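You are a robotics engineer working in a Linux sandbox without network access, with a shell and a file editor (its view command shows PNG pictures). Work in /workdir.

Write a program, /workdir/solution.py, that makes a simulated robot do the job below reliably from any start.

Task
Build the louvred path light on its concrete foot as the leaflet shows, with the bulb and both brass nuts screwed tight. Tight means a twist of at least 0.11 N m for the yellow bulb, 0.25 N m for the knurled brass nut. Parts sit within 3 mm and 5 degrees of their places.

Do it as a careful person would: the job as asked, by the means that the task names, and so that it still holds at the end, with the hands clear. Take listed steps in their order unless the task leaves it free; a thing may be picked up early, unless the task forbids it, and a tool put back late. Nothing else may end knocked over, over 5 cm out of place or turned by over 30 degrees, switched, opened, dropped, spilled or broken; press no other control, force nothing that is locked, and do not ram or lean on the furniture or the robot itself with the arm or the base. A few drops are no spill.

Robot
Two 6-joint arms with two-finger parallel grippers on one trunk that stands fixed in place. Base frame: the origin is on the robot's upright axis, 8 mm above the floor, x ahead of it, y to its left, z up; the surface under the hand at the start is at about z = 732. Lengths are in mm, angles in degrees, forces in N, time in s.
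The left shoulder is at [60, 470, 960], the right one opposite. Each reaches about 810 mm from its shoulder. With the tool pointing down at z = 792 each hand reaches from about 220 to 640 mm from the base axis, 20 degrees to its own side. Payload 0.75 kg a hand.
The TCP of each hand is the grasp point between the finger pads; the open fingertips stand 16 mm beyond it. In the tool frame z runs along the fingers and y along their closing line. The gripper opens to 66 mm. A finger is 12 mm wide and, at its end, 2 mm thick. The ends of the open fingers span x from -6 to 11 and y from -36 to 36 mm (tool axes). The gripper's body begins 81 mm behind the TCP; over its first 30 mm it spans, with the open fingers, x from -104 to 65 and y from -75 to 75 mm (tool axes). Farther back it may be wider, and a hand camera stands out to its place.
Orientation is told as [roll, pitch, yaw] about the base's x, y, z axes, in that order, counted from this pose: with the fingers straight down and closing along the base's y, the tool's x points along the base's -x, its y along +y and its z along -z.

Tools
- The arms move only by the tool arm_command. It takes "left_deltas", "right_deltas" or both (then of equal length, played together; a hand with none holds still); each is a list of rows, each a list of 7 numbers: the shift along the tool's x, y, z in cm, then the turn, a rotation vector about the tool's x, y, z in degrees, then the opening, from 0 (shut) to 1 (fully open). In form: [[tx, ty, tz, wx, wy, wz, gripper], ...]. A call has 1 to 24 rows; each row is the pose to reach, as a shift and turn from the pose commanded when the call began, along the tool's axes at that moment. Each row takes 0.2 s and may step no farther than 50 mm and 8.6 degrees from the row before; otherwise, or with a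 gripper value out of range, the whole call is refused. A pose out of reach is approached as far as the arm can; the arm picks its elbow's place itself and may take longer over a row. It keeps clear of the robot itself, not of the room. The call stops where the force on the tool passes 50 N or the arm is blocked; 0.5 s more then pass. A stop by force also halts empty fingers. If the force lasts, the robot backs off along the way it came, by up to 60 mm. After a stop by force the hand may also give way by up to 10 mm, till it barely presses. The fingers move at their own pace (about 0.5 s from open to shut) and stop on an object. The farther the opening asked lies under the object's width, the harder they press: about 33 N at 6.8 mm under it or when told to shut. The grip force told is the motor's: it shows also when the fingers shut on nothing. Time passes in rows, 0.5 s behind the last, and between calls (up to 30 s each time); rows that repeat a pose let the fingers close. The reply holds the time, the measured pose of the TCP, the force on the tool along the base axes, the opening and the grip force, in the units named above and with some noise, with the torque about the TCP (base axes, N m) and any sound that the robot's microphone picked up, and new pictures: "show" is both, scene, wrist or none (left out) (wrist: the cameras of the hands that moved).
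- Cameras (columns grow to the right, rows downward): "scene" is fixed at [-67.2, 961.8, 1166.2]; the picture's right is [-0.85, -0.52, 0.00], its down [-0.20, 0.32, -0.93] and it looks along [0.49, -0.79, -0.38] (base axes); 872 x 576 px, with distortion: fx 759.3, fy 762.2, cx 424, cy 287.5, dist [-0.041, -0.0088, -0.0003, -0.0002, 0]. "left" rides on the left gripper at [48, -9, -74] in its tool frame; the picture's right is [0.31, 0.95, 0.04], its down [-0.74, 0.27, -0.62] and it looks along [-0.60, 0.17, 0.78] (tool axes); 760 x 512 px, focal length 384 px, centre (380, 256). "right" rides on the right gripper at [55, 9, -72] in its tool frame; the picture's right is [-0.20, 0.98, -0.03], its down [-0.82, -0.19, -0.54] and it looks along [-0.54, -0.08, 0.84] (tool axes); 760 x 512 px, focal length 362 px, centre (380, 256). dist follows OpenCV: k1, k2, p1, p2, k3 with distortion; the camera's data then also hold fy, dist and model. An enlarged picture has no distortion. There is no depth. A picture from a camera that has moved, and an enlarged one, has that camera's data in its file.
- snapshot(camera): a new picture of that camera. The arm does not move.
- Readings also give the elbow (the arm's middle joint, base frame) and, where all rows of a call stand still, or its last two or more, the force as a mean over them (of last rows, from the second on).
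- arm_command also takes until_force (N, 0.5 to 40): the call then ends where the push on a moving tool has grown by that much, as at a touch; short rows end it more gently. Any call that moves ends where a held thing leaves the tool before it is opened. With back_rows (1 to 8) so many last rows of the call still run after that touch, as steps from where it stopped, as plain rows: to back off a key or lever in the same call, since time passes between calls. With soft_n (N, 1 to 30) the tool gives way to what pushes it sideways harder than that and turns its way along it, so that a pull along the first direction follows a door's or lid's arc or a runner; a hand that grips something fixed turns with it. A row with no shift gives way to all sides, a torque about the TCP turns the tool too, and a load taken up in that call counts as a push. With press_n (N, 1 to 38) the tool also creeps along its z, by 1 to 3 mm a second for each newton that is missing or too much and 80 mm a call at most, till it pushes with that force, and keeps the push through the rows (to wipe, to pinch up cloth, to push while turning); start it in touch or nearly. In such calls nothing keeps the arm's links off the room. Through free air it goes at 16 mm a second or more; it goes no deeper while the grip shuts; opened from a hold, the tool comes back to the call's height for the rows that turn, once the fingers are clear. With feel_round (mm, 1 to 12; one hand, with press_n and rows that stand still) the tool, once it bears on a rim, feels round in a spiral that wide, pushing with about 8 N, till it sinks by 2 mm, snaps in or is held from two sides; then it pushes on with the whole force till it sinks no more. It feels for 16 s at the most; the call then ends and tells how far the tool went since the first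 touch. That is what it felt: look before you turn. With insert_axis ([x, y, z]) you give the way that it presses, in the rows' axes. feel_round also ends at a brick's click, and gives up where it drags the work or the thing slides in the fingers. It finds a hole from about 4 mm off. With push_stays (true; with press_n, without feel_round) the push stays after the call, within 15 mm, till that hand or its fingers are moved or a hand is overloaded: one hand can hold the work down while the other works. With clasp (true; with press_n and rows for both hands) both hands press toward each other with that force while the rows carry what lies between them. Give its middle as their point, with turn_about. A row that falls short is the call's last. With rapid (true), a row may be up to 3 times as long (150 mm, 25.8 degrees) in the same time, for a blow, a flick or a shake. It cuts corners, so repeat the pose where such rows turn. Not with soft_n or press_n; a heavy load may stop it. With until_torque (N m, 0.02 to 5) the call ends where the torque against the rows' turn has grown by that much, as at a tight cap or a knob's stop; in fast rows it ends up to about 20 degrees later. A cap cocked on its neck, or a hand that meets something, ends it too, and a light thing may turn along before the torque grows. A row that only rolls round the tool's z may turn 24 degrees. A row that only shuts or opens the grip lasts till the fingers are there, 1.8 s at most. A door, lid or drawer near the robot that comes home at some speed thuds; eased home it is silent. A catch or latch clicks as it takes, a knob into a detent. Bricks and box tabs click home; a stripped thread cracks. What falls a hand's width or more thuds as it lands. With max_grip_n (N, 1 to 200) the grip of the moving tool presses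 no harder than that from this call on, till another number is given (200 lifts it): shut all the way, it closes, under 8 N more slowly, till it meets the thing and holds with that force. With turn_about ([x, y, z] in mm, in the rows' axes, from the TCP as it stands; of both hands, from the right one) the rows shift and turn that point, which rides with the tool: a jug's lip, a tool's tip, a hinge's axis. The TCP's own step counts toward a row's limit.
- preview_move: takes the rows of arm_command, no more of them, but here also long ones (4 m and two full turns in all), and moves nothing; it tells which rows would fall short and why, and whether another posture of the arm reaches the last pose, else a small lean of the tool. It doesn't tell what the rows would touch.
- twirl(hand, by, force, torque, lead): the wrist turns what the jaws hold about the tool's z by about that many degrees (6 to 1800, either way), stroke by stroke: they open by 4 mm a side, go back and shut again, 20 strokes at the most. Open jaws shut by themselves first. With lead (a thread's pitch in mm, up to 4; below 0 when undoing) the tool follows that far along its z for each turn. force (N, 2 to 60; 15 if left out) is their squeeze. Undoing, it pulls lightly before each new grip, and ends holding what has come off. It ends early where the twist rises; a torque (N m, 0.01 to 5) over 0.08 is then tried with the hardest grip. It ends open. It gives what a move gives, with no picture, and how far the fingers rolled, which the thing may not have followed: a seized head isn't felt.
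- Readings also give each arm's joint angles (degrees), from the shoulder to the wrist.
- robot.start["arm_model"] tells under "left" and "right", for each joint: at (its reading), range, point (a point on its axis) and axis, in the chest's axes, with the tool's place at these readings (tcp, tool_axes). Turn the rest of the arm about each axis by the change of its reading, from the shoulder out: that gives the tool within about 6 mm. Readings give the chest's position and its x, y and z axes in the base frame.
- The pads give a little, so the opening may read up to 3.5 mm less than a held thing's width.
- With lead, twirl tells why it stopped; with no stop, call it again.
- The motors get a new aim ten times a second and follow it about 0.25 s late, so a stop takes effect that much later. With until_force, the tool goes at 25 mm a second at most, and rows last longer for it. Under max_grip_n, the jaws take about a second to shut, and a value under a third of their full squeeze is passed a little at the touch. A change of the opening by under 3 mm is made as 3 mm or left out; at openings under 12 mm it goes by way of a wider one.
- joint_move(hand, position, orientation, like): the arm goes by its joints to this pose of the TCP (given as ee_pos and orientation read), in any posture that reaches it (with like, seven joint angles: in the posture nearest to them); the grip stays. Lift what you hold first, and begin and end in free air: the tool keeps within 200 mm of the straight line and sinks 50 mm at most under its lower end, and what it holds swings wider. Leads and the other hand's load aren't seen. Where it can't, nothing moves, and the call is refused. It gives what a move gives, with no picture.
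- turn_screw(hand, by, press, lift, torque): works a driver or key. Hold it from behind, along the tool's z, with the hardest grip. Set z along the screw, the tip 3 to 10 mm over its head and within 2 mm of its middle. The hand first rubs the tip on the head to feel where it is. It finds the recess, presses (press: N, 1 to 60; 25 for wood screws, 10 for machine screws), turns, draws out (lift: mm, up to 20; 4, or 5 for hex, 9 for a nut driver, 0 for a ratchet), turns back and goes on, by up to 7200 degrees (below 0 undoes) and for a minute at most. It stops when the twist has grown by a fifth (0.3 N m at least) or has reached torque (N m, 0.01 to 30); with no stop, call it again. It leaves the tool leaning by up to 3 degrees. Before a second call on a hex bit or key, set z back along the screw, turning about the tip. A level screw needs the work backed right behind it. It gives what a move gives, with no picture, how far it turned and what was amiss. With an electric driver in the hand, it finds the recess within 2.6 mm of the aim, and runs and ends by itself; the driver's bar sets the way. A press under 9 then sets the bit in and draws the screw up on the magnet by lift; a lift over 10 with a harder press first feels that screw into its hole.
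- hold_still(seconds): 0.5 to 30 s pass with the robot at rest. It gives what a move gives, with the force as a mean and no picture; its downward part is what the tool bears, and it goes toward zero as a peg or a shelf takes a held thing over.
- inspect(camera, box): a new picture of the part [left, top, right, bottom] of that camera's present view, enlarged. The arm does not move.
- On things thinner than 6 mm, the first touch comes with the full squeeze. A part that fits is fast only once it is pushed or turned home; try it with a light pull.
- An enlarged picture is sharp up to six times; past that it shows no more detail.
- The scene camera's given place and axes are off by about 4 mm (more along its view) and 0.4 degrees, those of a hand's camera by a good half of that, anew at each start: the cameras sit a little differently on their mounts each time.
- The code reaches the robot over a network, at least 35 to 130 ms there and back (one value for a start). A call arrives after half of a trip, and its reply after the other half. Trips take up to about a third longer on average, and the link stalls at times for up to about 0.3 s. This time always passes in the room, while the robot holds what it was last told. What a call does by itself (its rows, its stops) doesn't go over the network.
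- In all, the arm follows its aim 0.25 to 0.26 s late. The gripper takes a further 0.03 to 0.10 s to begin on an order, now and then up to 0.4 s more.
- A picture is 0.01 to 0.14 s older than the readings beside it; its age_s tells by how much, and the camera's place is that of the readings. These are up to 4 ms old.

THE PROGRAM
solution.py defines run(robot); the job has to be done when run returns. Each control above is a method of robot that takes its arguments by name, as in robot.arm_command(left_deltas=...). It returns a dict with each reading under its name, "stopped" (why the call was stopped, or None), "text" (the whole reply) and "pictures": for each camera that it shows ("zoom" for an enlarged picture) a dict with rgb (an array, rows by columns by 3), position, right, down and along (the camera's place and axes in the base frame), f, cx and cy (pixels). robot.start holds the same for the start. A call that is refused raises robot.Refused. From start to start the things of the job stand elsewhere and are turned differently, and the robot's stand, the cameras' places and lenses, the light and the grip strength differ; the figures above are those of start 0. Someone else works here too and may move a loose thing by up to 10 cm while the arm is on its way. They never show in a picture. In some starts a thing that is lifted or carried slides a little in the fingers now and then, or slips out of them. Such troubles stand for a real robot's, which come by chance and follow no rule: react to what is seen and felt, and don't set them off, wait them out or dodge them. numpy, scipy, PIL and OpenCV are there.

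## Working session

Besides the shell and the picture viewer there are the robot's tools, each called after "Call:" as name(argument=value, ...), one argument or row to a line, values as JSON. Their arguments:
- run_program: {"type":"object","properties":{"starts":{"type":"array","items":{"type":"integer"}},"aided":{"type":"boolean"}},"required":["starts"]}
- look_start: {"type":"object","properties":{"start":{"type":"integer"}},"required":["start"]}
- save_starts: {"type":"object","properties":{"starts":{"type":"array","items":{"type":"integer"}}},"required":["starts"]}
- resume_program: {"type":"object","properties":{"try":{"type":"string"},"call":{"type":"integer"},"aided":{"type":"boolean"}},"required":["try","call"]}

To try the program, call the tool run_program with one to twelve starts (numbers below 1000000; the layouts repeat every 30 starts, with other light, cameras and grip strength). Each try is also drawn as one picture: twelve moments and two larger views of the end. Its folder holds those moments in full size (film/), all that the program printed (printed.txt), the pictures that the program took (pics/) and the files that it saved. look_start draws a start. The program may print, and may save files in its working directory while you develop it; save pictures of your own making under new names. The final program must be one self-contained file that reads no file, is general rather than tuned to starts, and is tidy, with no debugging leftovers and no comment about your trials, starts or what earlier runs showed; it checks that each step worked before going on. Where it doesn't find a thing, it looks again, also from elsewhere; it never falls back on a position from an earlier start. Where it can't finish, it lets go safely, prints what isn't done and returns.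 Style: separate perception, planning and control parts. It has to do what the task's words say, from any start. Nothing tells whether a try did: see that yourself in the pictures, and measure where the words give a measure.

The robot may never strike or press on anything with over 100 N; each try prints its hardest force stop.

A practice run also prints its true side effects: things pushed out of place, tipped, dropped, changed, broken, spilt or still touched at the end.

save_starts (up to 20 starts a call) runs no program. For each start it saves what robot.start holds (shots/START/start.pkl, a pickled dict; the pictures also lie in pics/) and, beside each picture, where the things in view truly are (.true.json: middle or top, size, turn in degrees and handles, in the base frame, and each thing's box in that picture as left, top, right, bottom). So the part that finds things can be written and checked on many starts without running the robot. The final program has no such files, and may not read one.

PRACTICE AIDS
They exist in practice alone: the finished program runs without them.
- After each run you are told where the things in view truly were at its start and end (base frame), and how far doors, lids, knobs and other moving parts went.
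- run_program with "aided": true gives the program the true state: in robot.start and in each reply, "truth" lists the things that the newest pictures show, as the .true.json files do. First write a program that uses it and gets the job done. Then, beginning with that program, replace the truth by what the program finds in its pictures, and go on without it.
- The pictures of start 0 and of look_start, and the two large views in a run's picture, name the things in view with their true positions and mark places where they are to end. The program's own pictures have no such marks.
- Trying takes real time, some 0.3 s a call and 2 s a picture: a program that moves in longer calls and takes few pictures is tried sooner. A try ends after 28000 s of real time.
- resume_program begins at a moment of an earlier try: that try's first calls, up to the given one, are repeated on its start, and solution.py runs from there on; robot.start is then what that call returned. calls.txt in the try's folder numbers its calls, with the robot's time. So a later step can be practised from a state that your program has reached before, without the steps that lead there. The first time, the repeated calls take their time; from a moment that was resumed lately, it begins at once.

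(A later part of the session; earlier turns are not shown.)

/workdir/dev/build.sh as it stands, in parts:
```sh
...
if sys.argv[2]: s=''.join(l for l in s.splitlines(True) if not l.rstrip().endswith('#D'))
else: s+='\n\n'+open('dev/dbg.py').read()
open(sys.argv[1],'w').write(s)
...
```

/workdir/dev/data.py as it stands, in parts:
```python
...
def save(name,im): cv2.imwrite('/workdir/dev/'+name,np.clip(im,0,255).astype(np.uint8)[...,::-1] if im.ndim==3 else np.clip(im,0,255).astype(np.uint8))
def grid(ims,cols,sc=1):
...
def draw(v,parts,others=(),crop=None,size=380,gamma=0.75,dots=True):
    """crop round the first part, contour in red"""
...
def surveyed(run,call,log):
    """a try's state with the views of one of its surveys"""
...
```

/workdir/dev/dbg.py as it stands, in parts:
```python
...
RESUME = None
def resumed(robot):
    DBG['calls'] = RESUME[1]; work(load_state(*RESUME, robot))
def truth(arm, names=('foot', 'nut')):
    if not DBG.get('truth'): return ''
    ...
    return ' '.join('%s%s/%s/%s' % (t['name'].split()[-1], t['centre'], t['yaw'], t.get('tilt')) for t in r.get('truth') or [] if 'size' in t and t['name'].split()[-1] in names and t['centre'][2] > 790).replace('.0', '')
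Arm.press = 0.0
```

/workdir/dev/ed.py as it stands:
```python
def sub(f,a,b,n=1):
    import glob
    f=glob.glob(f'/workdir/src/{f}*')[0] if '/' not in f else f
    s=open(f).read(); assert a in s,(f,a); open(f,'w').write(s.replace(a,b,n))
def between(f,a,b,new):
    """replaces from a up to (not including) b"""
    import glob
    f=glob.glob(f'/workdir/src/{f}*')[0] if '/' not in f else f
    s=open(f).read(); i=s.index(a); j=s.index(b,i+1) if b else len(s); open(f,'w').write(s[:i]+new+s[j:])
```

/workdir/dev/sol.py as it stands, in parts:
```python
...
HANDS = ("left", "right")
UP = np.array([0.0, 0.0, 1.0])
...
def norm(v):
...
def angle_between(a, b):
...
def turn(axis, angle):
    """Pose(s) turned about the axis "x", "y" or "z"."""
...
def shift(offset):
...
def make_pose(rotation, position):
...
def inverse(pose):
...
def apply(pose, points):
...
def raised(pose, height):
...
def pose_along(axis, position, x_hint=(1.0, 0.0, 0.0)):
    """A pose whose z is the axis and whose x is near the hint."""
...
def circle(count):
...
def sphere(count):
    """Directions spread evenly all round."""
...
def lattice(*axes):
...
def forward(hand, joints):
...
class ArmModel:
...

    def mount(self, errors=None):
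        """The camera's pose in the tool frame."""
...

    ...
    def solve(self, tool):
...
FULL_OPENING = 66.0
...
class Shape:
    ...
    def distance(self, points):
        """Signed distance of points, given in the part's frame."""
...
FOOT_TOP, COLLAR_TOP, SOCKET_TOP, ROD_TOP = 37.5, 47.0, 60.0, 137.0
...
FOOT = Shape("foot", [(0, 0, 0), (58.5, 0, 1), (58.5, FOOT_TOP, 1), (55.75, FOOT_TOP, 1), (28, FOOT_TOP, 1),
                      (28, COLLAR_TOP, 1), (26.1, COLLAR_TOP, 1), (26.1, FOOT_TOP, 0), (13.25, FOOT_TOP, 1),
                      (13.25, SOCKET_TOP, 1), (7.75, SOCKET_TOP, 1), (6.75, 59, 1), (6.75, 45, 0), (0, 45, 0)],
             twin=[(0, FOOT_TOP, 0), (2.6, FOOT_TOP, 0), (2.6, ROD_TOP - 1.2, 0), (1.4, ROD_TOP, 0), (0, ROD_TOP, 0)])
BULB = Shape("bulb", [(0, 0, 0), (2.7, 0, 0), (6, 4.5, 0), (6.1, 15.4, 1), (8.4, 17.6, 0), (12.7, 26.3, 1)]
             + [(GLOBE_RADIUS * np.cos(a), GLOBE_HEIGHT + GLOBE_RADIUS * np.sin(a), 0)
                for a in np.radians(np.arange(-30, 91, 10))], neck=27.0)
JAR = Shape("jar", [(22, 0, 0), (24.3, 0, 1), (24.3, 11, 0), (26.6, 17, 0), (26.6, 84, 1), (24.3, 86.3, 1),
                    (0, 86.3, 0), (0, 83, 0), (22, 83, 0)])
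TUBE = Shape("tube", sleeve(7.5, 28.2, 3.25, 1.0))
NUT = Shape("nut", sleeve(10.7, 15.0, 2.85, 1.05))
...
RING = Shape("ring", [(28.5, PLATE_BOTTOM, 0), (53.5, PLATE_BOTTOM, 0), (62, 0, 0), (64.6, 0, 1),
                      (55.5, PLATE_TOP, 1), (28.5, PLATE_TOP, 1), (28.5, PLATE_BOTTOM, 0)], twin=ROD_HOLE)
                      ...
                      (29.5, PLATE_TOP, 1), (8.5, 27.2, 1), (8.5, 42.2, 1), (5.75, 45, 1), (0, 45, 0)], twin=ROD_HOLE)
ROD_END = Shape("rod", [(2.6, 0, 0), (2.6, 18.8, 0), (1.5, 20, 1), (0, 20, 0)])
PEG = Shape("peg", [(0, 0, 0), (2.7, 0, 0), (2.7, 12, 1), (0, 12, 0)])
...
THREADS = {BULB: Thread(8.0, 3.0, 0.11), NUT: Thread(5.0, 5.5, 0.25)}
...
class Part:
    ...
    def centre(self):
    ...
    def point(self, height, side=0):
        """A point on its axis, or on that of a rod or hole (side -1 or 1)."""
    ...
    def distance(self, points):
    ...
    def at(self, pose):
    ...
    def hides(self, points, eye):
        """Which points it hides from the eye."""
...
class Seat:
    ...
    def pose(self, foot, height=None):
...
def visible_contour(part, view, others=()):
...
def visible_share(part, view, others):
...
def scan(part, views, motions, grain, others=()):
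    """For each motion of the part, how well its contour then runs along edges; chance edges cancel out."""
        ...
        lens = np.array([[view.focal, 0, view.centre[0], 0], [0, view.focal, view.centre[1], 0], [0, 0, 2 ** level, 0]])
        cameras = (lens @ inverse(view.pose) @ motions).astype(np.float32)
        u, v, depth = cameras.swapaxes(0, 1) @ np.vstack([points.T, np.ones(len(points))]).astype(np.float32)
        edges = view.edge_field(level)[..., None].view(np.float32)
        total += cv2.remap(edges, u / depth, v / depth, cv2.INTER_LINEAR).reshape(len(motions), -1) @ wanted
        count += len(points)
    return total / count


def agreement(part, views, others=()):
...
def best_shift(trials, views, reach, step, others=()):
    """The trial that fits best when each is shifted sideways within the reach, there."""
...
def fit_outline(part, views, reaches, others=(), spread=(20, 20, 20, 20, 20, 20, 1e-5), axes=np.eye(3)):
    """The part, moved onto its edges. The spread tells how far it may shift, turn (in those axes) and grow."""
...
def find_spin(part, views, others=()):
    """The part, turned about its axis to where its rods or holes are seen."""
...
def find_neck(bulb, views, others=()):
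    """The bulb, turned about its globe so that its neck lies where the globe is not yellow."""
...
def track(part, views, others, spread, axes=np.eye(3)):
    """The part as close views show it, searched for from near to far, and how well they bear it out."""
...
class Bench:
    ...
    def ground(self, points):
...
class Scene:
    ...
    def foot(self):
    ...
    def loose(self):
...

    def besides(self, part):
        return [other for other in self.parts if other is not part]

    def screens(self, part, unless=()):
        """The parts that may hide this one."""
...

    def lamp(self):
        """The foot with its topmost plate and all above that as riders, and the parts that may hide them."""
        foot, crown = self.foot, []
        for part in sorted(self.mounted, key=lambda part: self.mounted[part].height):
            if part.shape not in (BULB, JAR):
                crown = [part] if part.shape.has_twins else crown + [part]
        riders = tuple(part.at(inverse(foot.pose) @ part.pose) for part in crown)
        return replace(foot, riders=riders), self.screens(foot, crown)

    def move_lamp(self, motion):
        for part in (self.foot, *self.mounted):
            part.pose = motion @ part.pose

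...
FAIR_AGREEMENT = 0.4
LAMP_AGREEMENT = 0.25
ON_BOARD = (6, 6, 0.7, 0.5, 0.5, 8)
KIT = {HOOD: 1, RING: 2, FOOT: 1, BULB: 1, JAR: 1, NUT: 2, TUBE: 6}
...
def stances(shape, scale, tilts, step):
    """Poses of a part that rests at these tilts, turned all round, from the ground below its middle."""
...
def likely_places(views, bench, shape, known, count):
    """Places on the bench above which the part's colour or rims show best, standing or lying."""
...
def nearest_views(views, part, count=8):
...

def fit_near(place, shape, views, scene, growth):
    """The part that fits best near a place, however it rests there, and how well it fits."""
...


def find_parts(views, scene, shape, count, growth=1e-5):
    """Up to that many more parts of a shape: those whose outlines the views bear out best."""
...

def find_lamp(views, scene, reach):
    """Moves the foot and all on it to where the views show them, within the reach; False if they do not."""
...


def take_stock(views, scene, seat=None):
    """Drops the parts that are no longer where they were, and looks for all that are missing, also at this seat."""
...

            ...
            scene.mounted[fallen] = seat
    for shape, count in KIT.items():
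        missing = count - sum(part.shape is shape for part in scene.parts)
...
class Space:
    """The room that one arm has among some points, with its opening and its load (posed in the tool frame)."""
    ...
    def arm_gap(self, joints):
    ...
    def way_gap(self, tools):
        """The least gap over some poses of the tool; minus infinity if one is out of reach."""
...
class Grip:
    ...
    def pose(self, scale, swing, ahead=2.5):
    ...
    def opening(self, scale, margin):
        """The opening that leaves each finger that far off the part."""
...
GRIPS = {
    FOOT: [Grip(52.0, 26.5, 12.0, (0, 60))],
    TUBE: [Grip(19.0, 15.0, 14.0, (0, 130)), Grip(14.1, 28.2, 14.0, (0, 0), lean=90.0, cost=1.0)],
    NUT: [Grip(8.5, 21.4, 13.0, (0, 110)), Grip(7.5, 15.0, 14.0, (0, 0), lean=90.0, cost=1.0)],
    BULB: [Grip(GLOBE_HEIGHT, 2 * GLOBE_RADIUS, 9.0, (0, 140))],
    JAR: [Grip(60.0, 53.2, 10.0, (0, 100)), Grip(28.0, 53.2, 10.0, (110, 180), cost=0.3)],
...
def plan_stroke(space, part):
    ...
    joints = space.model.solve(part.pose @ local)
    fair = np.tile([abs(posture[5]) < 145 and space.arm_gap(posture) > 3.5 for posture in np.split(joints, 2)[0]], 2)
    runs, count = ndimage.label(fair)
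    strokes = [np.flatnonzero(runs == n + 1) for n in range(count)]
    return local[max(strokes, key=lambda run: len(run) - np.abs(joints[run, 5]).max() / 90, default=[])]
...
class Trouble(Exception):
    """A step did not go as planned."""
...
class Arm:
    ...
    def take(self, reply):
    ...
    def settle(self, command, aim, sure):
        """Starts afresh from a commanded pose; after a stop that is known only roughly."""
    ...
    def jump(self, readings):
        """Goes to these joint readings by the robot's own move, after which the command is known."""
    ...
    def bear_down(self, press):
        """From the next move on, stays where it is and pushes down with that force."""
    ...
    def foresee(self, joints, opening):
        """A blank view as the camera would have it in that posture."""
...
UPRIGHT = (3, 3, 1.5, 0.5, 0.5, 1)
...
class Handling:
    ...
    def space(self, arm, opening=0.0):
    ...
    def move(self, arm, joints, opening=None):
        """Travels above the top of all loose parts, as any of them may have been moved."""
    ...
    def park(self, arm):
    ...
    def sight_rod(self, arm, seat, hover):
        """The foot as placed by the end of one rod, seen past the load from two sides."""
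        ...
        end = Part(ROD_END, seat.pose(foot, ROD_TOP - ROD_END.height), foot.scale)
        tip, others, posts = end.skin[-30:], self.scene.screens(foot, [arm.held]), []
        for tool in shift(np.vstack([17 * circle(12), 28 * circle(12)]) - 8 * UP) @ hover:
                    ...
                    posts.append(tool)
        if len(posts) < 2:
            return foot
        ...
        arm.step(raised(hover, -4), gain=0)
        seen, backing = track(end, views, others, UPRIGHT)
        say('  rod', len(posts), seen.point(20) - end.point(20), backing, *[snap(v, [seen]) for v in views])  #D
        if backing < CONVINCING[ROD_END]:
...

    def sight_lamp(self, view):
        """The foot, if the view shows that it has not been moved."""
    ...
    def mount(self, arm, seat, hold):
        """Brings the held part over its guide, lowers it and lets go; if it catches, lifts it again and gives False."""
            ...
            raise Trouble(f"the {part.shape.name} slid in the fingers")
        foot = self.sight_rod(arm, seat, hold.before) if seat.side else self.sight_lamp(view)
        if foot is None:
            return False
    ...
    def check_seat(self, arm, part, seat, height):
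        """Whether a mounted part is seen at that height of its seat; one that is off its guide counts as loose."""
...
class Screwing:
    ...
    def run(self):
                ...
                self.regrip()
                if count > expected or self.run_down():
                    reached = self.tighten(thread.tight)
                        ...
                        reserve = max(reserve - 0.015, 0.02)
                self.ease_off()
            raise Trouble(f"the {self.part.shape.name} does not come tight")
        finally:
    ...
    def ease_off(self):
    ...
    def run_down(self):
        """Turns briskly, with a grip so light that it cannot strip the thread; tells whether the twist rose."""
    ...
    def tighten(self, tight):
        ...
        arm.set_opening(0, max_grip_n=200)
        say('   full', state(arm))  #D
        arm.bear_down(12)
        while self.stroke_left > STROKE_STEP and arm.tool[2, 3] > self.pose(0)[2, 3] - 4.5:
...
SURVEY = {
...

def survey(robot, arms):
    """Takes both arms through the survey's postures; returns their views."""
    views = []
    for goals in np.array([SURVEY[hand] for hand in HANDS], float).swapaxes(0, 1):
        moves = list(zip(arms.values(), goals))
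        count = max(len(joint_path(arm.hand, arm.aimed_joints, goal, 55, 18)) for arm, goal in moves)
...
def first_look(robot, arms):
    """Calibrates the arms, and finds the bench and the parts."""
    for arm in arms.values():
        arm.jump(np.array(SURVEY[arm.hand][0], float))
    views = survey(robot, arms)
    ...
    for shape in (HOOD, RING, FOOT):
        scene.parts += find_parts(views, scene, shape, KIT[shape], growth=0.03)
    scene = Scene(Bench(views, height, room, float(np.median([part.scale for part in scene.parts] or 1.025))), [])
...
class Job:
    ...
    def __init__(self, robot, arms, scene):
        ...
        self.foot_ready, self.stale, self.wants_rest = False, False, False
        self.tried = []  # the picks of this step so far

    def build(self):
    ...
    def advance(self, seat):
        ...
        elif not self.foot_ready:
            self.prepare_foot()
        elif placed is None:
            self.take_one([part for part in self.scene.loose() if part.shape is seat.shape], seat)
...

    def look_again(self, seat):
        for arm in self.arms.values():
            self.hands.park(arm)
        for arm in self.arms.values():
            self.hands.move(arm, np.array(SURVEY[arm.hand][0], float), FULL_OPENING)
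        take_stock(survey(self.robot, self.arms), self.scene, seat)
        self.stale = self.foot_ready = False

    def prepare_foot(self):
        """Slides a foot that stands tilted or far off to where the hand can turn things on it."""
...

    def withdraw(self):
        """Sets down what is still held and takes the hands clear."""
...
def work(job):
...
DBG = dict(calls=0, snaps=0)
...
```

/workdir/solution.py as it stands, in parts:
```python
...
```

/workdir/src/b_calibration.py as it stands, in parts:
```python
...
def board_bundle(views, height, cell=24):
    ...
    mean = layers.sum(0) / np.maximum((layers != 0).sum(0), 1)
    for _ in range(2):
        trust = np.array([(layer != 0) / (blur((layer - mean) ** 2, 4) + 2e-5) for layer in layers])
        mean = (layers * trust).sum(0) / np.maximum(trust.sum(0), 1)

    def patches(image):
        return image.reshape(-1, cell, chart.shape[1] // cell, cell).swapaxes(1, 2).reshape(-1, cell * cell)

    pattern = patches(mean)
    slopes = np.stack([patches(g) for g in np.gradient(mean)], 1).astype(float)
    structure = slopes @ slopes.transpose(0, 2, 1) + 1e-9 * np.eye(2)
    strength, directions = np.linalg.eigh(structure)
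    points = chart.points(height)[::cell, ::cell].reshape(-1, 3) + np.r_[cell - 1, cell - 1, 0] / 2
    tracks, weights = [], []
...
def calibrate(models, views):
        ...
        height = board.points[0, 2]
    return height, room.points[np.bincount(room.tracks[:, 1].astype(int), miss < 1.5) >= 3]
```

Call:
resume_program(
  try="039_start5",
  call=693,
)

```text
start 5: the program ran to its end; ended at 1350 s after 452 calls; force stops 0; side effects: none; picture: runs/040_start5/film.png
truly, at the start (base frame, mm): concrete lamp foot middle [489.0, 163.0, 822.0], turned -77.0 degrees; tinted lamp jar middle [576.0, 294.0, 796.0], turned 45.0 degrees; white spacer tube middle [374.0, -125.0, 754.0], turned 52.0 degrees; white spacer tube middle [657.0, 192.0, 746.0], turned 97.0 degrees; green louvre ring middle [336.0, 432.0, 760.0], turned 135.0 degrees; white spacer tube middle [553.0, -110.0, 765.0], turned 108.0 degrees; white spacer tube middle [378.0, -15.0, 765.0], turned 35.0 degrees; green louvre ring middle [577.0, 495.0, 757.0], turned -129.0 degrees; white spacer tube middle [473.0, 311.0, 765.0], turned -8.0 degrees; white spacer tube middle [464.0, 28.0, 765.0], turned 112.0 degrees; black lamp hood middle [571.0, 2.0, 774.0], turned 171.0 degrees; yellow bulb middle [341.0, 282.0, 768.0], turned 4.0 degrees; knurled brass nut middle [640.0, -84.0, 759.0], turned 22.0 degrees; knurled brass nut middle [483.0, -135.0, 759.0], turned 109.0 degrees; path light board middle [492.0, 174.0, 751.0], turned -81.0 degrees
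truly, at the end (base frame, mm): concrete lamp foot middle [398.0, 177.0, 822.0], turned -82.0 degrees; tinted lamp jar middle [398.0, 177.0, 835.0], turned 29.0 degrees; white spacer tube middle [403.0, 133.0, 836.0], turned -15.0 degrees; green louvre ring middle [397.0, 177.0, 813.0], turned 98.0 degrees; white spacer tube middle [403.0, 133.0, 868.0], turned 121.0 degrees; white spacer tube middle [391.0, 221.0, 836.0], turned 4.0 degrees; green louvre ring middle [397.0, 177.0, 845.0], turned 97.0 degrees; white spacer tube middle [392.0, 221.0, 804.0], turned -13.0 degrees; white spacer tube middle [403.0, 133.0, 804.0], turned 178.0 degrees; black lamp hood middle [397.0, 178.0, 892.0], turned 98.0 degrees; yellow bulb middle [398.0, 177.0, 826.0], turned 95.0 degrees; knurled brass nut middle [404.0, 133.0, 894.0], turned 157.0 degrees; knurled brass nut middle [391.0, 222.0, 894.0], turned -127.0 degrees; black lamp holder middle [520.0, 668.0, 768.0], turned -68.0 degrees; black lamp holder middle [493.0, 733.0, 768.0], turned -68.0 degrees; amber bulb middle [596.0, 699.0, 771.0], turned -68.0 degrees
The path light is built; the bulb and both nuts are tight.
```

```bash
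cd /workdir && dev/lr 040_5 693 1200 xx | grep -v 'still\| see \|grip \|stroke\|closed in' | head -70
```

```text
693 MARK nut t 869.60
693 take nut (637.7 -85.3 758.8) 5.04 right False
696 look nut (-0.3 0.0 0.0) 0.14 0.67 #1
707 grasped w 20.4 33.4
710 load nut (0.8 -0.0 -2.0) (-0.0 3.8 -0.2) 0.66 #2
712 load nut (1.0 0.0 -0.9) (0.2 3.5 0.4) 0.63 #3
728 look nut (1.6 0.1 0.1) 0.22 0.72 #4
728 take nut (396.6 7.9 758.6) 0.60 left True
731 look nut (-0.7 -0.1 0.1) 0.06 0.55 #5
738 grasped w 20.7 33.0
741 load nut (-0.6 -0.0 -2.3) (-0.3 -0.9 0.2) 0.69 #6
743 load nut (0.0 -0.0 -0.2) (-0.1 0.5 0.1) 0.68 #7
748 rod 12 (2.7 -1.1 0.0) 0.62 #8 #9
749 at 150.00 (-0.4 -0.7 0.5) 3.00
750 at 145.00 (0.1 -0.5 1.2) 3.50
751 load nut (0.1 -0.1 -0.1) (-0.2 -0.2 0.1) 0.69 #10
752 at 141.00 (0.2 -0.2 0.5) 4.00
753 at 138.00 (0.4 0.3 -0.2) 5.00
754 at 133.50 (-0.2 0.7 -4.8) 16.80
754 reached 138.13 134.50
759 seat nut (2.0 -1.3 1.1) 0.22 0.65 #11
946 full w 20.7 31.8
952 tight? -0.02 -0.01 -0.03 -0.03 0.04 0.04 (-0.4 0.5 -0.8) 15.90 
960 full w 21.0 31.9
966 tight? 0.01 -0.03 -0.03 -0.01 0.02 -0.00 (0.7 0.2 -1.4) 18.10 
975 full w 21.0 31.4
981 tight? -0.05 -0.02 -0.02 -0.06 -0.03 -0.06 (0.6 0.8 0.1) 18.10 
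989 full w 21.0 31.6
995 tight? -0.02 -0.02 -0.00 -0.02 -0.01 -0.01 (1.2 0.0 -1.3) 18.70 
1003 full w 21.0 32.2
1009 tight? -0.03 -0.03 -0.01 -0.02 0.00 -0.01 (0.9 0.4 -1.2) 18.10 
1019 full w 20.4 32.3
1025 tight? 0.01 0.00 -0.04 -0.01 -0.04 -0.05 (0.4 1.1 -0.9) 17.20 
1034 full w 21.3 32.1
1040 tight? -0.05 -0.02 -0.02 -0.04 0.01 -0.04 (1.1 0.2 -0.1) 18.90 
1049 full w 20.2 32.4
1055 tight? -0.02 0.00 -0.04 0.02 0.02 0.01 (0.7 0.5 -0.4) 16.80 
1065 full w 21.3 31.4
1071 tight? -0.02 0.03 -0.02 -0.02 0.03 -0.01 (0.7 0.1 -0.1) 13.60 
1080 full w 20.7 32.0
1086 tight? -0.00 -0.05 0.01 -0.03 0.04 0.02 (0.5 0.5 -2.2) 21.50 
1094 full w 20.7 32.0
1100 tight? 0.02 0.04 0.06 0.02 0.05 0.02 (0.9 0.3 -1.9) 21.40 
1111 full w 21.3 32.1
1134 tight 0.05 0.06 0.06 0.05 0.10 0.06 0.11 0.11 0.12 0.13 0.17 0.18 0.19 0.22 0.22 0.26 0.31 0.25 0.31 0.32 0.35 0.38 0.39 (1.1 0.1 -0.3) 22.90 
1139 station (0.0 0.0 0.0) []
1143 foot (1.1 -1.0 0.6) (-0.5 0.3 0.1) 0.42 0.28 0.33 #12 #13
1144 seat nut (0.0 -1.6 -0.1) 1.43 0.68 #14
```

```bash
cd /workdir && dev/lr 040_5 760 945 xx | grep -c stroke; dev/lr 040_5 760 945 xx | grep ' see ' | awk '{printf "%s ",$7}'; echo; dev/lr 040_5 760 800 xx | head -12; dev/lr 039_5 850 1000 xx | grep -c stroke; cat > dev/t3.py <<'EOF'
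from data import *
job=load_state('039_start5',693); S=job.scene; seat=job.to_do[0]; part=[p for p in S.loose()][0]; part.pose=seat.pose(S.foot)
sp=Space(job.worker.model,S.bench,S.points(part),GRIPS[NUT][0].opening(part.scale,3))
local=turn("z",np.arange(360,0,-15.))@GRIPS[NUT][0].pose(part.scale,0,0)
print(np.array([sp.arm_gap(j) for j in sp.model.solve(part.pose@local)]).round(1))
for p,s in S.mounted.items(): print(p.shape.name,S.foot.local(p.pose[:3,3]),s.height,round(angle_between(p.axis,S.foot.axis),1))
print(S.foot.axis)
EOF
cd dev; python3 t3.py; ./sn 040_5 8 9 12 13
```

```text
21
138.06 137.49 137.17 137.01 136.53 136.19 136.13 135.54 135.58 135.12 134.91 134.33 134.21 134.20 134.12 133.49 133.36 133.22 132.76 132.47 132.07 131.83 
765 closed in (-0.4 0.1 0.4)
769 see (0.8 -0.3 -1.1) 0.69 138.06
774 grip 3 (1.5 -0.3 0.9) (1.2 0.2 16.5) 21.60 
775 stroke 0.04 (-0.3 -0.6 1.8) 21.60 7.80 
780 see (0.1 -0.1 -0.6) 0.71 137.49
782 grip 0 (0.1 0.0 -1.1) (-0.1 0.3 12.7) 21.30 
783 stroke 0.03 (0.0 0.2 -1.7) 21.30 8.20 
788 see (-0.1 0.2 -0.3) 0.70 137.17
790 grip 0 (0.5 -0.4 -0.7) (0.5 0.1 13.4) 21.00 
791 stroke 0.06 (0.2 -0.5 -1.2) 21.00 10.30 
796 see (0.3 -0.1 -0.2) 0.70 137.01
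798 grip 0 (-0.5 -0.1 -1.0) (-0.5 0.3 13.0) 20.70 
8
[6.  6.  4.8 4.2 2.9 3.6 4.2 4.2 4.2 6.  6.  6.  6.  6.  6.  6.  4.2 4.2 4.2 3.8 3.4 4.2 4.9 6. ]
bulb [ 0.27 -0.41 45.68] 45.0 0.5
jar [-0.97 -0.38 38.35] 37.5 0.7
tube [-42.75   0.26  39.12] 37.5 0.1
tube [43.29 -0.15 38.71] 37.5 0.1
ring [-0.29  0.28 52.02] 51.7 0.2
tube [-42.97   0.53  69.69] 68.5 0.1
tube [43.39  0.05 68.16] 68.5 0.2
ring [-0.25 -0.08 82.7 ] 82.7 0.4
tube [-43.03  -0.56  99.87] 99.5 0.1
tube [ 43.61   0.66 100.65] 99.5 0.2
hood [  0.53   0.41 113.3 ] 113.7 0.2
nut [-42.85   0.06 130.92] 130.5 0.6
[-0.01  0.01  1.  ]
```

View /workdir/dev/m.png

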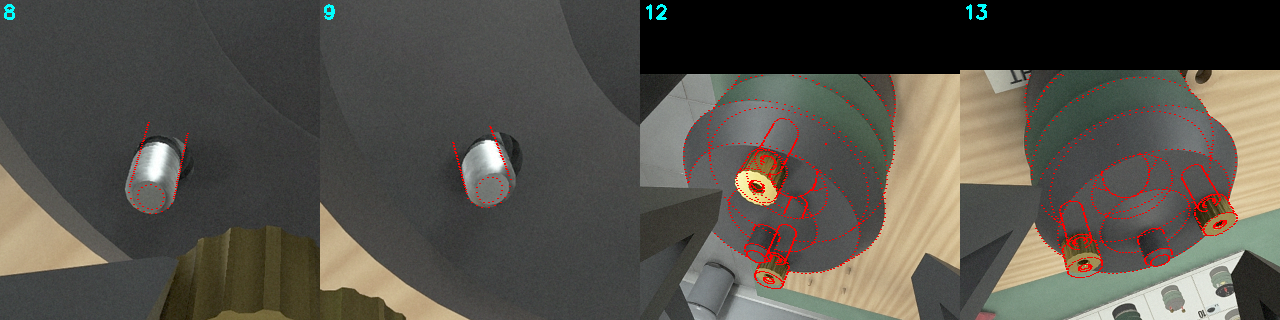

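```bash
cd /workdir && cat > /tmp/e3.py <<'EOF'
import sys,re,glob; sys.path.insert(0,'dev')
from ed import *
sub('a_shapes','[(2.6, 0, 0), (2.6, 18.8, 0), (1.5, 20, 1), (0, 20, 0)]','[(2.9, 0, 0), (2.9, 13.1, 0), (2.0, 14, 1), (0, 14, 0)]')
sub('h_h','seen.point(20) - end.point(20)','seen.point(14) - end.point(14)')
sub('f_g','space.arm_gap(posture) > 3.5','space.arm_gap(posture) > 1.8')
sub('f_g','np.flatnonzero(runs == n + 1) for','np.flatnonzero(runs == n + 1)[1:-1] for')
between('h_h','''                if count > expected or self.run_down():''','''                self.ease_off()
            raise''','''                reached = self.tighten(thread.tight) if count > expected else 0.0
                if reached < 0.1 and self.run_down():
                    reached = self.tighten(thread.tight)
                if reached > thread.tight + reserve:
                    return
                if reached > thread.tight:  # the pads slip before the reserve is reached
                    reserve = max(reserve - 0.015, 0.02)
''')
sub('h_h','arm.bear_down(12)','arm.bear_down(10)')
sub('h_h',"""        say('   full', state(arm))  #D
""",'')
between('h_h','''        tip, others, posts''','''        if len(posts) < 2''','''        around, posts = end.point(ROD_END.height - 2) + 6 * sphere(30), []
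        for tool in shift(np.vstack([17 * circle(12), 28 * circle(12)]) - 8 * UP) @ hover:
            if space.way_gap([tool]) > 5:
                view, load = arm.foresee(arm.model.solve(tool), arm.width), arm.load.at(tool @ arm.load.pose)
                if view.shows(view.project(around)).all() and not load.hides(around, view.eye).any():
                    posts.append(tool)
''')
sub('h_h','track(end, views, others, UPRIGHT)','track(end, views, self.scene.screens(foot, [arm.held]), UPRIGHT)')

between('d_f','def fit_near','def find_lamp','''def judged(part, views, others, spread):
    """How well the views bear out a part once it is fitted to them, and the fitted part."""
    part = fit_outline(find_neck(part, views, others) if part.shape is BULB else part, views,
                       (3, 3, 2, 1.4, 1, 1)[2 * (part.shape.radius < 15):], others, spread)
    in_sight = np.mean([visible_share(part, view, others) for view in views] or 0)
    return agreement(part, views, others) * min(in_sight / 0.7, 1), part


def fit_near(place, shape, views, scene, growth):
    """The part that fits best near a place, however it rests there, as judged."""
    bench = scene.bench
    upright = Part(shape, make_pose(bench.board[:3, :3], place), bench.scale)
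    views, others = nearest_views(views, upright), scene.screens(upright)
    grounds = np.unique(bench.ground(place + (upright.size + 8) * circle(8))) - place[2]
    if shape.has_twins:
        poses, search = stances(shape, bench.scale, (0, 5.5, 9.5), 45), (36, 3)
    else:
        tilts = (0, 90, 72) if shape is BULB else (0, 90, 180) if len(grounds) == 1 else (0, 90, 180, 30, 60)
        poses, search = stances(shape, bench.scale, tilts, 8 if shape is JAR else 16), (9, 1.5)
    part = best_shift([upright.at(raised(upright.pose, ground) @ pose) for ground in grounds for pose in poses],
                      views[:5], *search, others)
    return judged(part, views, others, (5, 5, 2, 8, 8, 10, growth))


def fits_on_bench(views, scene, shape, growth=1e-5):
    return [fit_near(place, shape, views, scene, growth)
            for place in likely_places(views, scene.bench, shape, scene.parts, 2 * KIT[shape] + 6)]


def fits_at_lamp(views, scene, shape):
    """Judged fits of a part that has fallen on the lamp or against it, in any pose."""
    foot, views = scene.foot, nearest_views(views, scene.foot, 10)
    model = Part(shape, shift(-UP * foot.scale * shape.height / 2), foot.scale)
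    step, reach = 2.2 + shape.radius / 22, 60 + shape.radius
    across = np.arange(-reach, reach, step)
    spots = apply(foot.pose, lattice(across, across, np.arange(5, ROD_TOP + 25, step)))
    gaps = np.min([part.distance(spots) for part in (foot, *scene.mounted)], 0)
    spots = spots[(gaps < min(model.size, 45)) & (gaps > (shape.radius / 2 if shape.radius < 20 else -np.inf))]
    axes = sphere(int(40 + 3 * model.size))
    found = []
    for axis in axes[axes[:, 2] > (0.4 if shape.has_twins else -2 if shape in (BULB, JAR) else -0.1)]:
        trial = model.at(pose_along(axis, foot.centre) @ model.pose)
        scores = scan(trial, views[:6], shift(spots - foot.centre), step)
        found += [(scores[i], trial.at(shift(spots[i] - foot.centre) @ trial.pose)) for i in np.argsort(-scores)[:4]]
    trials = []
    for _, trial in sorted(found, key=lambda option: -option[0]):
        if len(trials) < 16 and is_apart(trial, scene.parts, 2 * step) and all(
                norm(trial.centre - other.centre) > 2 * step for other in trials):
            trials.append(trial)
    return [judged(fit_outline(trial, views, (1.5 * step, step, step), scene.screens(trial)), views,
                   scene.screens(trial), (5, 5, 5, 10, 10, 10, 1e-5)) for trial in trials]


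def is_apart(part, others, overlap=3.0):
    return all(other.distance(part.skin).min() > -overlap and norm(other.centre - part.centre) > 9 for other in others)


def add_parts(views, scene, fits):
    """Adds the best of some fits to the scene, as far as parts of their shape are missing."""
    DBG['found'] = fits  #D
    say('found', *[f'{p.shape.name}{p.centre.round()}{p.axis[2]:.1f}:{a:.2f}' for a, p in sorted(fits, key=lambda f: -f[0])[:scene.missing(fits[0][1].shape) + 1]]) if fits else 0  #D
    for backing, part in sorted(fits, key=lambda option: -option[0]):
        if backing > FAIR_AGREEMENT and scene.missing(part.shape) > 0 and is_apart(part, scene.parts):
            scene.parts.append(find_spin(part, nearest_views(views, part), scene.screens(part))
                               if part.shape.has_twins else part)


''')
sub('d_f','''    def besides(self''','''    def missing(self, shape):
        return KIT[shape] - sum(part.shape is shape for part in self.parts)

    def besides(self''')
between('d_f','''    for shape, count in KIT.items():''',None,'''    for shape in KIT:
        if scene.missing(shape) > 0:
            add_parts(views, scene, fits_on_bench(views, scene, shape))
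    for shape in KIT:
        if scene.missing(shape) > 0 and not scene.missing(FOOT):
            add_parts(views, scene, fits_at_lamp(views, scene, shape))
''')
sub('i_j','scene.parts += find_parts(views, scene, shape, KIT[shape], growth=0.03)','add_parts(views, scene, fits_on_bench(views, scene, shape, growth=0.03))')
# scan in chunks
between('c_o','''        cameras = (lens''','''        count += len''','''        cameras = (lens @ inverse(view.pose) @ motions).astype(np.float32)
        edges = view.edge_field(level)[..., None].view(np.float32)
        for chunk in np.array_split(np.arange(len(motions)), len(motions) // 2000 + 1):
            u, v, depth = cameras[chunk].swapaxes(0, 1) @ np.vstack([points.T, np.ones(len(points))]).astype(np.float32)
            total[chunk] += cv2.remap(edges, u / depth, v / depth, cv2.INTER_LINEAR).reshape(len(chunk), -1) @ wanted
''')
EOF
python3 /tmp/e3.py && dev/use && cd dev && cat > t2.py <<'EOF'
from data import *
ims=[]
for run,call,log,shape in (('039_start9',407,439,RING),('039_start4',18,110,BULB)):
    if not glob.glob(f'../runs/{run}/log{log}.pkl'): print(glob.glob(f'../runs/{run}/log*.pkl')); continue
    job,views=surveyed(run,call,log); S=job.scene
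    S.parts.remove([p for p in S.loose() if p.shape is shape][0]); t=time.time()
    F=sorted(fits_at_lamp(views,S,shape),key=lambda f:-f[0]); print(run,'%.0fs'%(time.time()-t),[(round(a,2),p.centre.round(),round(p.axis[2],2),is_apart(p,S.parts)) for a,p in F[:4]])
    p=F[0][1]; ims+=[draw(v,[p],S.screens(p),size=260) for v in nearest_views(views,p)[:4]]
save('m.png',grid(ims,4))
EOF
python3 t2.py
```

```text
039_start9 17s [(np.float64(0.58), array([402., 234., 860.]), np.float64(0.88), True), (np.float64(0.58), array([402., 234., 860.]), np.float64(0.88), True), (np.float64(0.21), array([401., 225., 855.]), np.float64(0.68), True), (np.float64(0.19), array([400., 218., 848.]), np.float64(0.66), True)]
039_start4 30s [(np.float64(0.62), array([402., 192., 823.]), np.float64(-0.1), True), (np.float64(0.61), array([402., 192., 823.]), np.float64(-0.1), True), (np.float64(0.61), array([402., 192., 823.]), np.float64(-0.1), True), (np.float64(0.61), array([402., 192., 823.]), np.float64(-0.1), True)]
```

View /workdir/dev/m.png

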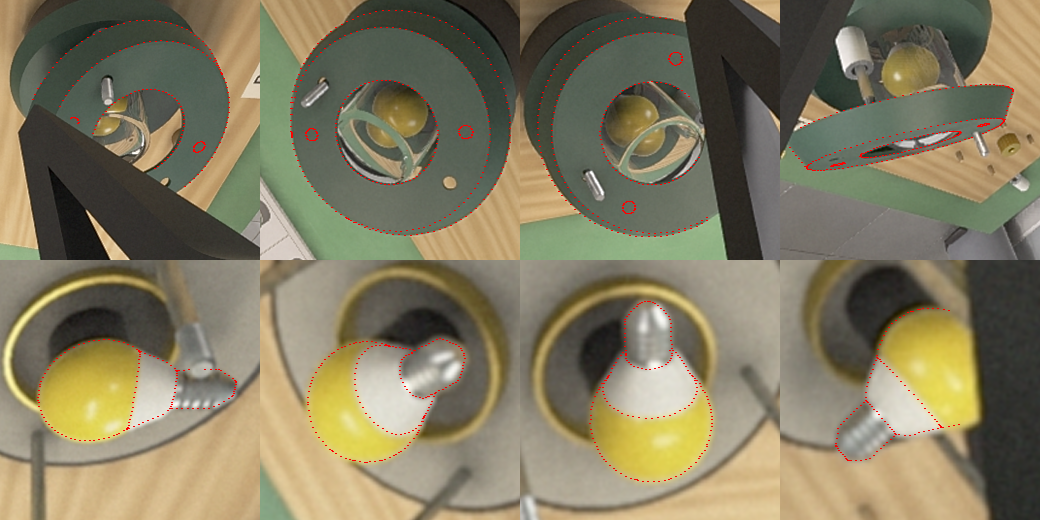

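```bash
cd /workdir && cat > /tmp/e4.py <<'EOF'
import sys,re,glob; sys.path.insert(0,'dev')
from ed import *
between('d_f','    def lamp(self)','    def move_lamp','''    def lamp(self):
        """The foot with its plates and what is above them as riders, and the parts that may hide them."""
        foot, plates, crown = self.foot, [], []
        for part in sorted(self.mounted, key=lambda part: self.mounted[part].height):
            if part.shape.has_twins:
                plates, crown = plates + [part], []
            elif part.shape in (TUBE, NUT):
                crown.append(part)
        riders = tuple(part.at(inverse(foot.pose) @ part.pose) for part in plates + crown)
        return replace(foot, riders=riders), self.screens(foot, plates + crown)

''')
sub('d_f','LAMP_AGREEMENT = 0.25','LAMP_AGREEMENT = 0.2')
between('i_j','def survey','''        moves = list''','''def survey(robot, arms, postures):
    """Takes both arms through their postures, from the first one on; returns their views."""
    views = []
    for goals in postures:
''')
sub('i_j','''}


def survey''','''}


def survey_postures(count):
    """Pairs of postures for the survey with this number; each one looks from a little elsewhere."""
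    return np.array([SURVEY[hand] for hand in HANDS]).swapaxes(0, 1) + np.sin(2 * count) * np.array([3, 0, 0, 0, 0, 18])


def survey''')
between('i_j','''    for arm in arms.values():
        arm.jump(np.array''','''    height, room''','''    postures = survey_postures(0)
    for arm, posture in zip(arms.values(), postures[0]):
        arm.jump(posture)
    views = survey(robot, arms, postures)
''')
between('i_j','''    def look_again''','''        self.stale = self.foot_ready = False''','''    def look_again(self, seat):
        self.surveys += 1
        postures = survey_postures(self.surveys)
        for arm in self.arms.values():
            self.hands.park(arm)
        for arm, posture in zip(self.arms.values(), postures[0]):
            self.hands.move(arm, posture, FULL_OPENING)
        take_stock(survey(self.robot, self.arms, postures), self.scene, seat)
''')
sub('i_j','''        self.tried = []  # the picks of this step so far
''','''        self.surveys = 0
        self.tried = []  # the picks of this step so far
''')
between('i_j','''            self.prepare_foot()
        if not self.hands.check_seat''','''    def withdraw''','''        for _ in range(2):
            if not self.foot_ready:
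                self.prepare_foot()
            if self.hands.check_seat(self.worker, part, seat, seat.height):
                self.to_do.remove(seat)
                return
            self.foot_ready = False
        if seat.shape not in THREADS:
            del self.scene.mounted[part]  # so it is taken off and put on anew
        raise Trouble(f"the {part.shape.name} does not sit right")

''')
sub('dev/dbg.py','''    DBG['calls'] = RESUME[1]; work(load_state(*RESUME, robot))
''','''    DBG['calls'] = RESUME[-1]; job = load_state(*RESUME[:2], robot)
    if len(RESUME) > 2:
        for a in job.arms.values(): a.take(robot.start); a.settle(forward(a.hand, a.readings), a.readings, False); a.opening = a.width
        job.stale = True
    work(job)
''')
sub('dev/dbg.py','Arm.press = 0.0','Job.surveys = 0')
EOF
python3 /tmp/e4.py && dev/use 039_start9 407,419 && echo "sol.PATIENCE=4" >> solution.py
```

```text
(no output)
```

Call:
resume_program(
  try="039_start9",
  call=419,
)

```text
start 9: the program ran to its end; ended at 1014 s after 318 calls; force stops 0; side effects: none; picture: runs/041_start9/film.png
truly, at the start (base frame, mm): concrete lamp foot middle [417.0, 245.0, 814.0], turned -71.0 degrees; tinted lamp jar middle [410.0, 367.0, 788.0], turned 104.0 degrees; white spacer tube middle [367.0, 60.0, 758.0], turned 3.0 degrees; white spacer tube middle [277.0, 55.0, 747.0], turned 90.0 degrees; green louvre ring middle [263.0, 440.0, 753.0], turned 88.0 degrees; white spacer tube middle [443.0, -121.0, 747.0], turned 136.0 degrees; white spacer tube middle [547.0, 153.0, 758.0], turned -43.0 degrees; green louvre ring middle [527.0, 444.0, 753.0], turned 170.0 degrees; white spacer tube middle [544.0, 272.0, 758.0], turned 78.0 degrees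; white spacer tube middle [369.0, -136.0, 740.0], turned 1.0 degrees; black lamp hood middle [560.0, 9.0, 767.0], turned -126.0 degrees; yellow bulb middle [288.0, 247.0, 761.0], turned 113.0 degrees; knurled brass nut middle [261.0, 166.0, 740.0], turned -164.0 degrees; knurled brass nut middle [399.0, -24.0, 752.0], turned 135.0 degrees; path light board middle [417.0, 233.0, 745.0], turned -82.0 degrees
truly, at the end (base frame, mm): concrete lamp foot middle [415.0, 245.0, 814.0], turned -74.0 degrees; tinted lamp jar middle [415.0, 246.0, 826.0], turned 84.0 degrees; green louvre ring middle [415.0, 245.0, 836.0], turned -74.0 degrees; white spacer tube middle [402.0, 287.0, 859.0], turned 99.0 degrees; green louvre ring middle [415.0, 245.0, 805.0], turned 106.0 degrees; white spacer tube middle [427.0, 204.0, 859.0], turned 99.0 degrees; black lamp hood middle [440.0, 479.0, 767.0], turned 159.0 degrees; knurled brass nut middle [261.0, 166.0, 740.0], turned -164.0 degrees; knurled brass nut middle [399.0, -24.0, 752.0], turned 135.0 degrees; path light board middle [417.0, 233.0, 745.0], turned -82.0 degrees; amber bulb middle [536.0, 749.0, 764.0], turned -101.0 degrees; black lamp holder middle [457.0, 764.0, 761.0], turned -101.0 degrees
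Stopped because the hood did not go onto its seat. Not done: hood, nut, nut.
```

```bash
cd /workdir && dev/lr 041_9 419 640 xx | grep -v 'still\| see \|grip \|stroke\|closed in\|station' | awk '/ at /{n++; if($1<560) next} {print}' | head -70
```

```text
419 !! stopped in row 17 (left hand): the held thing left the tool
419 !! stopped in row 17 (left hand): the held thing left the tool
419 MARK ring t 552.10
440 foot (0.1 -0.1 -0.5) (-0.2 0.2 0.5) 0.33 0.30 0.29 #1 #2
440 found ring[415. 245. 763.]1.0:0.12 ring[559. 3. 743.]1.0:0.11
440 found ring[402. 234. 860.]0.9:0.58 ring[402. 234. 860.]0.9:0.58
445 foot (-0.3 0.0 0.2) (0.2 -0.2 -0.4) 0.51 0.35 0.58 #3 #4
445 take ring (402.4 234.0 859.7) 0.41 left True
448 look ring (0.2 -0.2 -0.0) 0.19 0.77 #5
454 grasped w 38.2 33.1
457 load ring (1.4 0.8 -0.8) (-0.1 -0.4 0.0) 0.72 #6
459 load ring (-0.4 0.2 0.2) (0.3 0.0 0.0) 0.67 #7
459 lamp 0.13 (0.0 0.0 0.0) 0.13 133
459 TROUBLE the ring did not go onto its seat
462 load ring (-0.0 0.0 0.0) (0.0 0.0 -0.0) 0.70 #8
473 look ring (-0.2 -0.6 -0.1) 0.17 0.73 #9
477 foot (0.3 0.1 -0.1) (-0.0 -0.1 0.0) 0.62 0.49 0.68 #10 #11
477 take ring (476.2 515.2 752.5) 0.52 left True
479 look ring (0.0 0.2 0.1) 0.01 0.76 #12
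488 grasped w 38.7 32.7
491 load ring (0.1 0.8 -0.8) (-0.2 0.2 0.7) 0.73 #13
494 load ring (-0.0 0.1 0.0) (0.1 -0.4 -1.1) 0.71 #14
494 lamp 0.10 (-8.0 2.0 0.0) 0.06 208
494 TROUBLE the ring did not go onto its seat
497 load ring (0.1 0.0 -0.0) (0.0 0.1 0.2) 0.71 #15
509 look ring (0.1 -0.5 0.2) 0.12 0.80 #16
513 foot (0.3 -0.2 0.1) (-0.1 -0.1 -0.0) 0.64 0.48 0.71 #17 #18
513 take ring (476.5 515.3 752.8) 0.70 left True
515 look ring (-0.3 -0.3 0.0) 0.03 0.87 #19
521 grasped w 38.7 33.1
524 load ring (0.6 -0.2 -0.7) (0.1 0.0 -0.0) 0.82 #20
527 load ring (-0.1 -0.1 -0.1) (0.0 0.0 0.1) 0.78 #21
527 lamp 0.18 (0.0 0.0 0.0) 0.18 129
530 load ring (-0.0 -0.0 -0.0) (0.0 0.1 -0.0) 0.78 #22
535 reached 115.16 116.50
540 seat ring (0.1 0.1 -0.4) 0.24 0.71 #23
540 MARK tube t 761.50
540 take tube (442.3 -125.1 747.2) 2.61 left True
542 look tube (0.3 -0.2 0.0) 0.46 0.69 #24
548 grasped w 13.3 33.0
551 load tube (0.5 0.4 -0.3) (-0.0 -0.0 0.1) 0.67 #25
554 load tube (0.1 0.1 0.0) (0.0 0.0 -0.2) 0.69 #26
559 rod 13 (-0.2 -1.7 -0.3) 0.69 #27 #28
560 at 150.00 (-0.4 0.8 0.9) 4.00
561 at 145.00 (0.5 0.9 -0.3) 5.20
562 load tube (-0.0 0.0 0.0) (0.0 -0.1 -0.0) 0.69 #29
563 at 141.00 (-0.7 0.6 -0.6) 4.90
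564 at 138.00 (-0.4 -0.3 -0.4) 4.00
565 at 135.00 (-0.3 -0.6 -1.3) 5.00
566 at 132.00 (0.1 -1.0 0.2) 4.10
567 at 129.00 (0.1 -0.7 0.6) 4.30
568 at 119.00 (-0.1 -0.9 0.6) 4.00
569 at 105.00 (0.4 -0.8 -0.2) 4.70
570 at 98.50 (0.1 -0.6 -2.0) 8.80
570 reached 100.50 99.50
576 seat tube (-0.9 -0.1 0.9) 0.41 0.84 #30
576 MARK tube t 800.70
576 take tube (368.7 -139.6 739.9) 3.96 left True
578 look tube (-0.3 0.1 0.0) 0.29 0.76 #31
584 grasped w 13.0 33.5
587 load tube (0.7 0.2 -0.6) (-0.1 0.6 0.4) 0.80 #32
590 load tube (-0.5 0.2 2.2) (0.1 3.8 -0.5) 0.72 #33
595 rod 13 (-0.2 -1.0 0.5) 0.72 #34 #35
596 at 150.00 (-0.5 0.9 -0.5) 4.20
597 at 145.00 (0.1 0.1 -0.3) 3.70
598 load tube (-0.1 0.1 0.2) (0.1 0.3 -0.5) 0.75 #36
599 at 141.00 (-0.8 0.6 0.6) 3.10
600 at 138.00 (-0.2 -0.1 0.2) 3.30
601 at 135.00 (0.3 -0.2 1.4) 2.00
602 at 132.00 (0.4 -0.2 0.1) 3.20
```

```bash
cd /workdir && for s in 2 3 4 5 7 9; do grep -B1 '  lamp' runs/039_start$s/log.txt | tr -d '()' | awk '/load/{n=$3} /lamp/{ if(n!="tube"&&n!="nut") printf "%s %s(%s,%s)%s | ",n,$7,$4,$5,$8}'; echo; done | sed 's/\.0\([,)]\)/\1/g'; dev/lr 041_9 602 800 | grep 'lamp\|TROUB' | head -4
```

```text
bulb 0.64(0,0)471 | jar 0.56(0,0)325 | ring 0.23(0,0)354 | ring 0.16(0,-1)181 | hood 0.00(-1,-10)153 | 
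bulb 0.55(0,-1)380 | bulb 0.64(0,-1)422 | bulb 0.65(0,-1)506 | jar 0.46(0,0)549 | ring 0.48(0,0)208 | 
bulb 0.64(0,1)393 | bulb 0.57(0,0)200 | 
bulb 0.55(0,0)388 | jar 0.53(0,0)496 | ring 0.18(10,5)117 | ring 0.19(0,-1)169 | hood -0.01(-4,6)27 | 
bulb 0.59(0,-1)552 | jar 0.55(0,-1)543 | jar 0.53(0,0)556 | ring 0.26(0,0)270 | ring 0.12(-1,0)246 | hood -0.00(-5,-10)206 | 
bulb 0.74(0,0)131 | jar 0.37(0,0)524 | ring 0.21(0,0)144 | 
625 TROUBLE the hood slid in the fingers
627 lamp -0.00 (1.0 1.0 0.0) 0.02 47
627 TROUBLE the hood did not go onto its seat
659 lamp 0.02 (10.0 4.0 0.0) -0.00 77
```

```bash
cd /workdir && cat > /tmp/e5.py <<'EOF'
import sys,re,glob; sys.path.insert(0,'dev')
from ed import *
between('h_h','    def sight_lamp','    def mount(','''    def sight_foot(self, view):
        """The foot, if the view shows that it has not been moved."""
        foot, others = self.scene.lamp()
        seen = best_shift([foot], [view], 10, 1.0, others)
        say('  lamp', seen.centre - foot.centre, agreement(seen, [view], others), len(visible_contour(foot, view, others)[0]))  #D
        return foot if norm(seen.centre - foot.centre) < 3.5 and agreement(seen, [view], others) > 0.2 else None

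''')
sub('h_h','''        foot = self.sight_rod(arm, seat, hold.before) if seat.side else self.sight_lamp(view)
''','''        if seat.side:
            foot = self.sight_rod(arm, seat, hold.before)
        else:  # a louvre or the hood hides the foot
            foot = self.scene.foot if part.shape.has_twins else self.sight_foot(view)
''')
EOF
python3 /tmp/e5.py && dev/use && echo "sol.PATIENCE=6" >> solution.py
```

```text
(no output)
```

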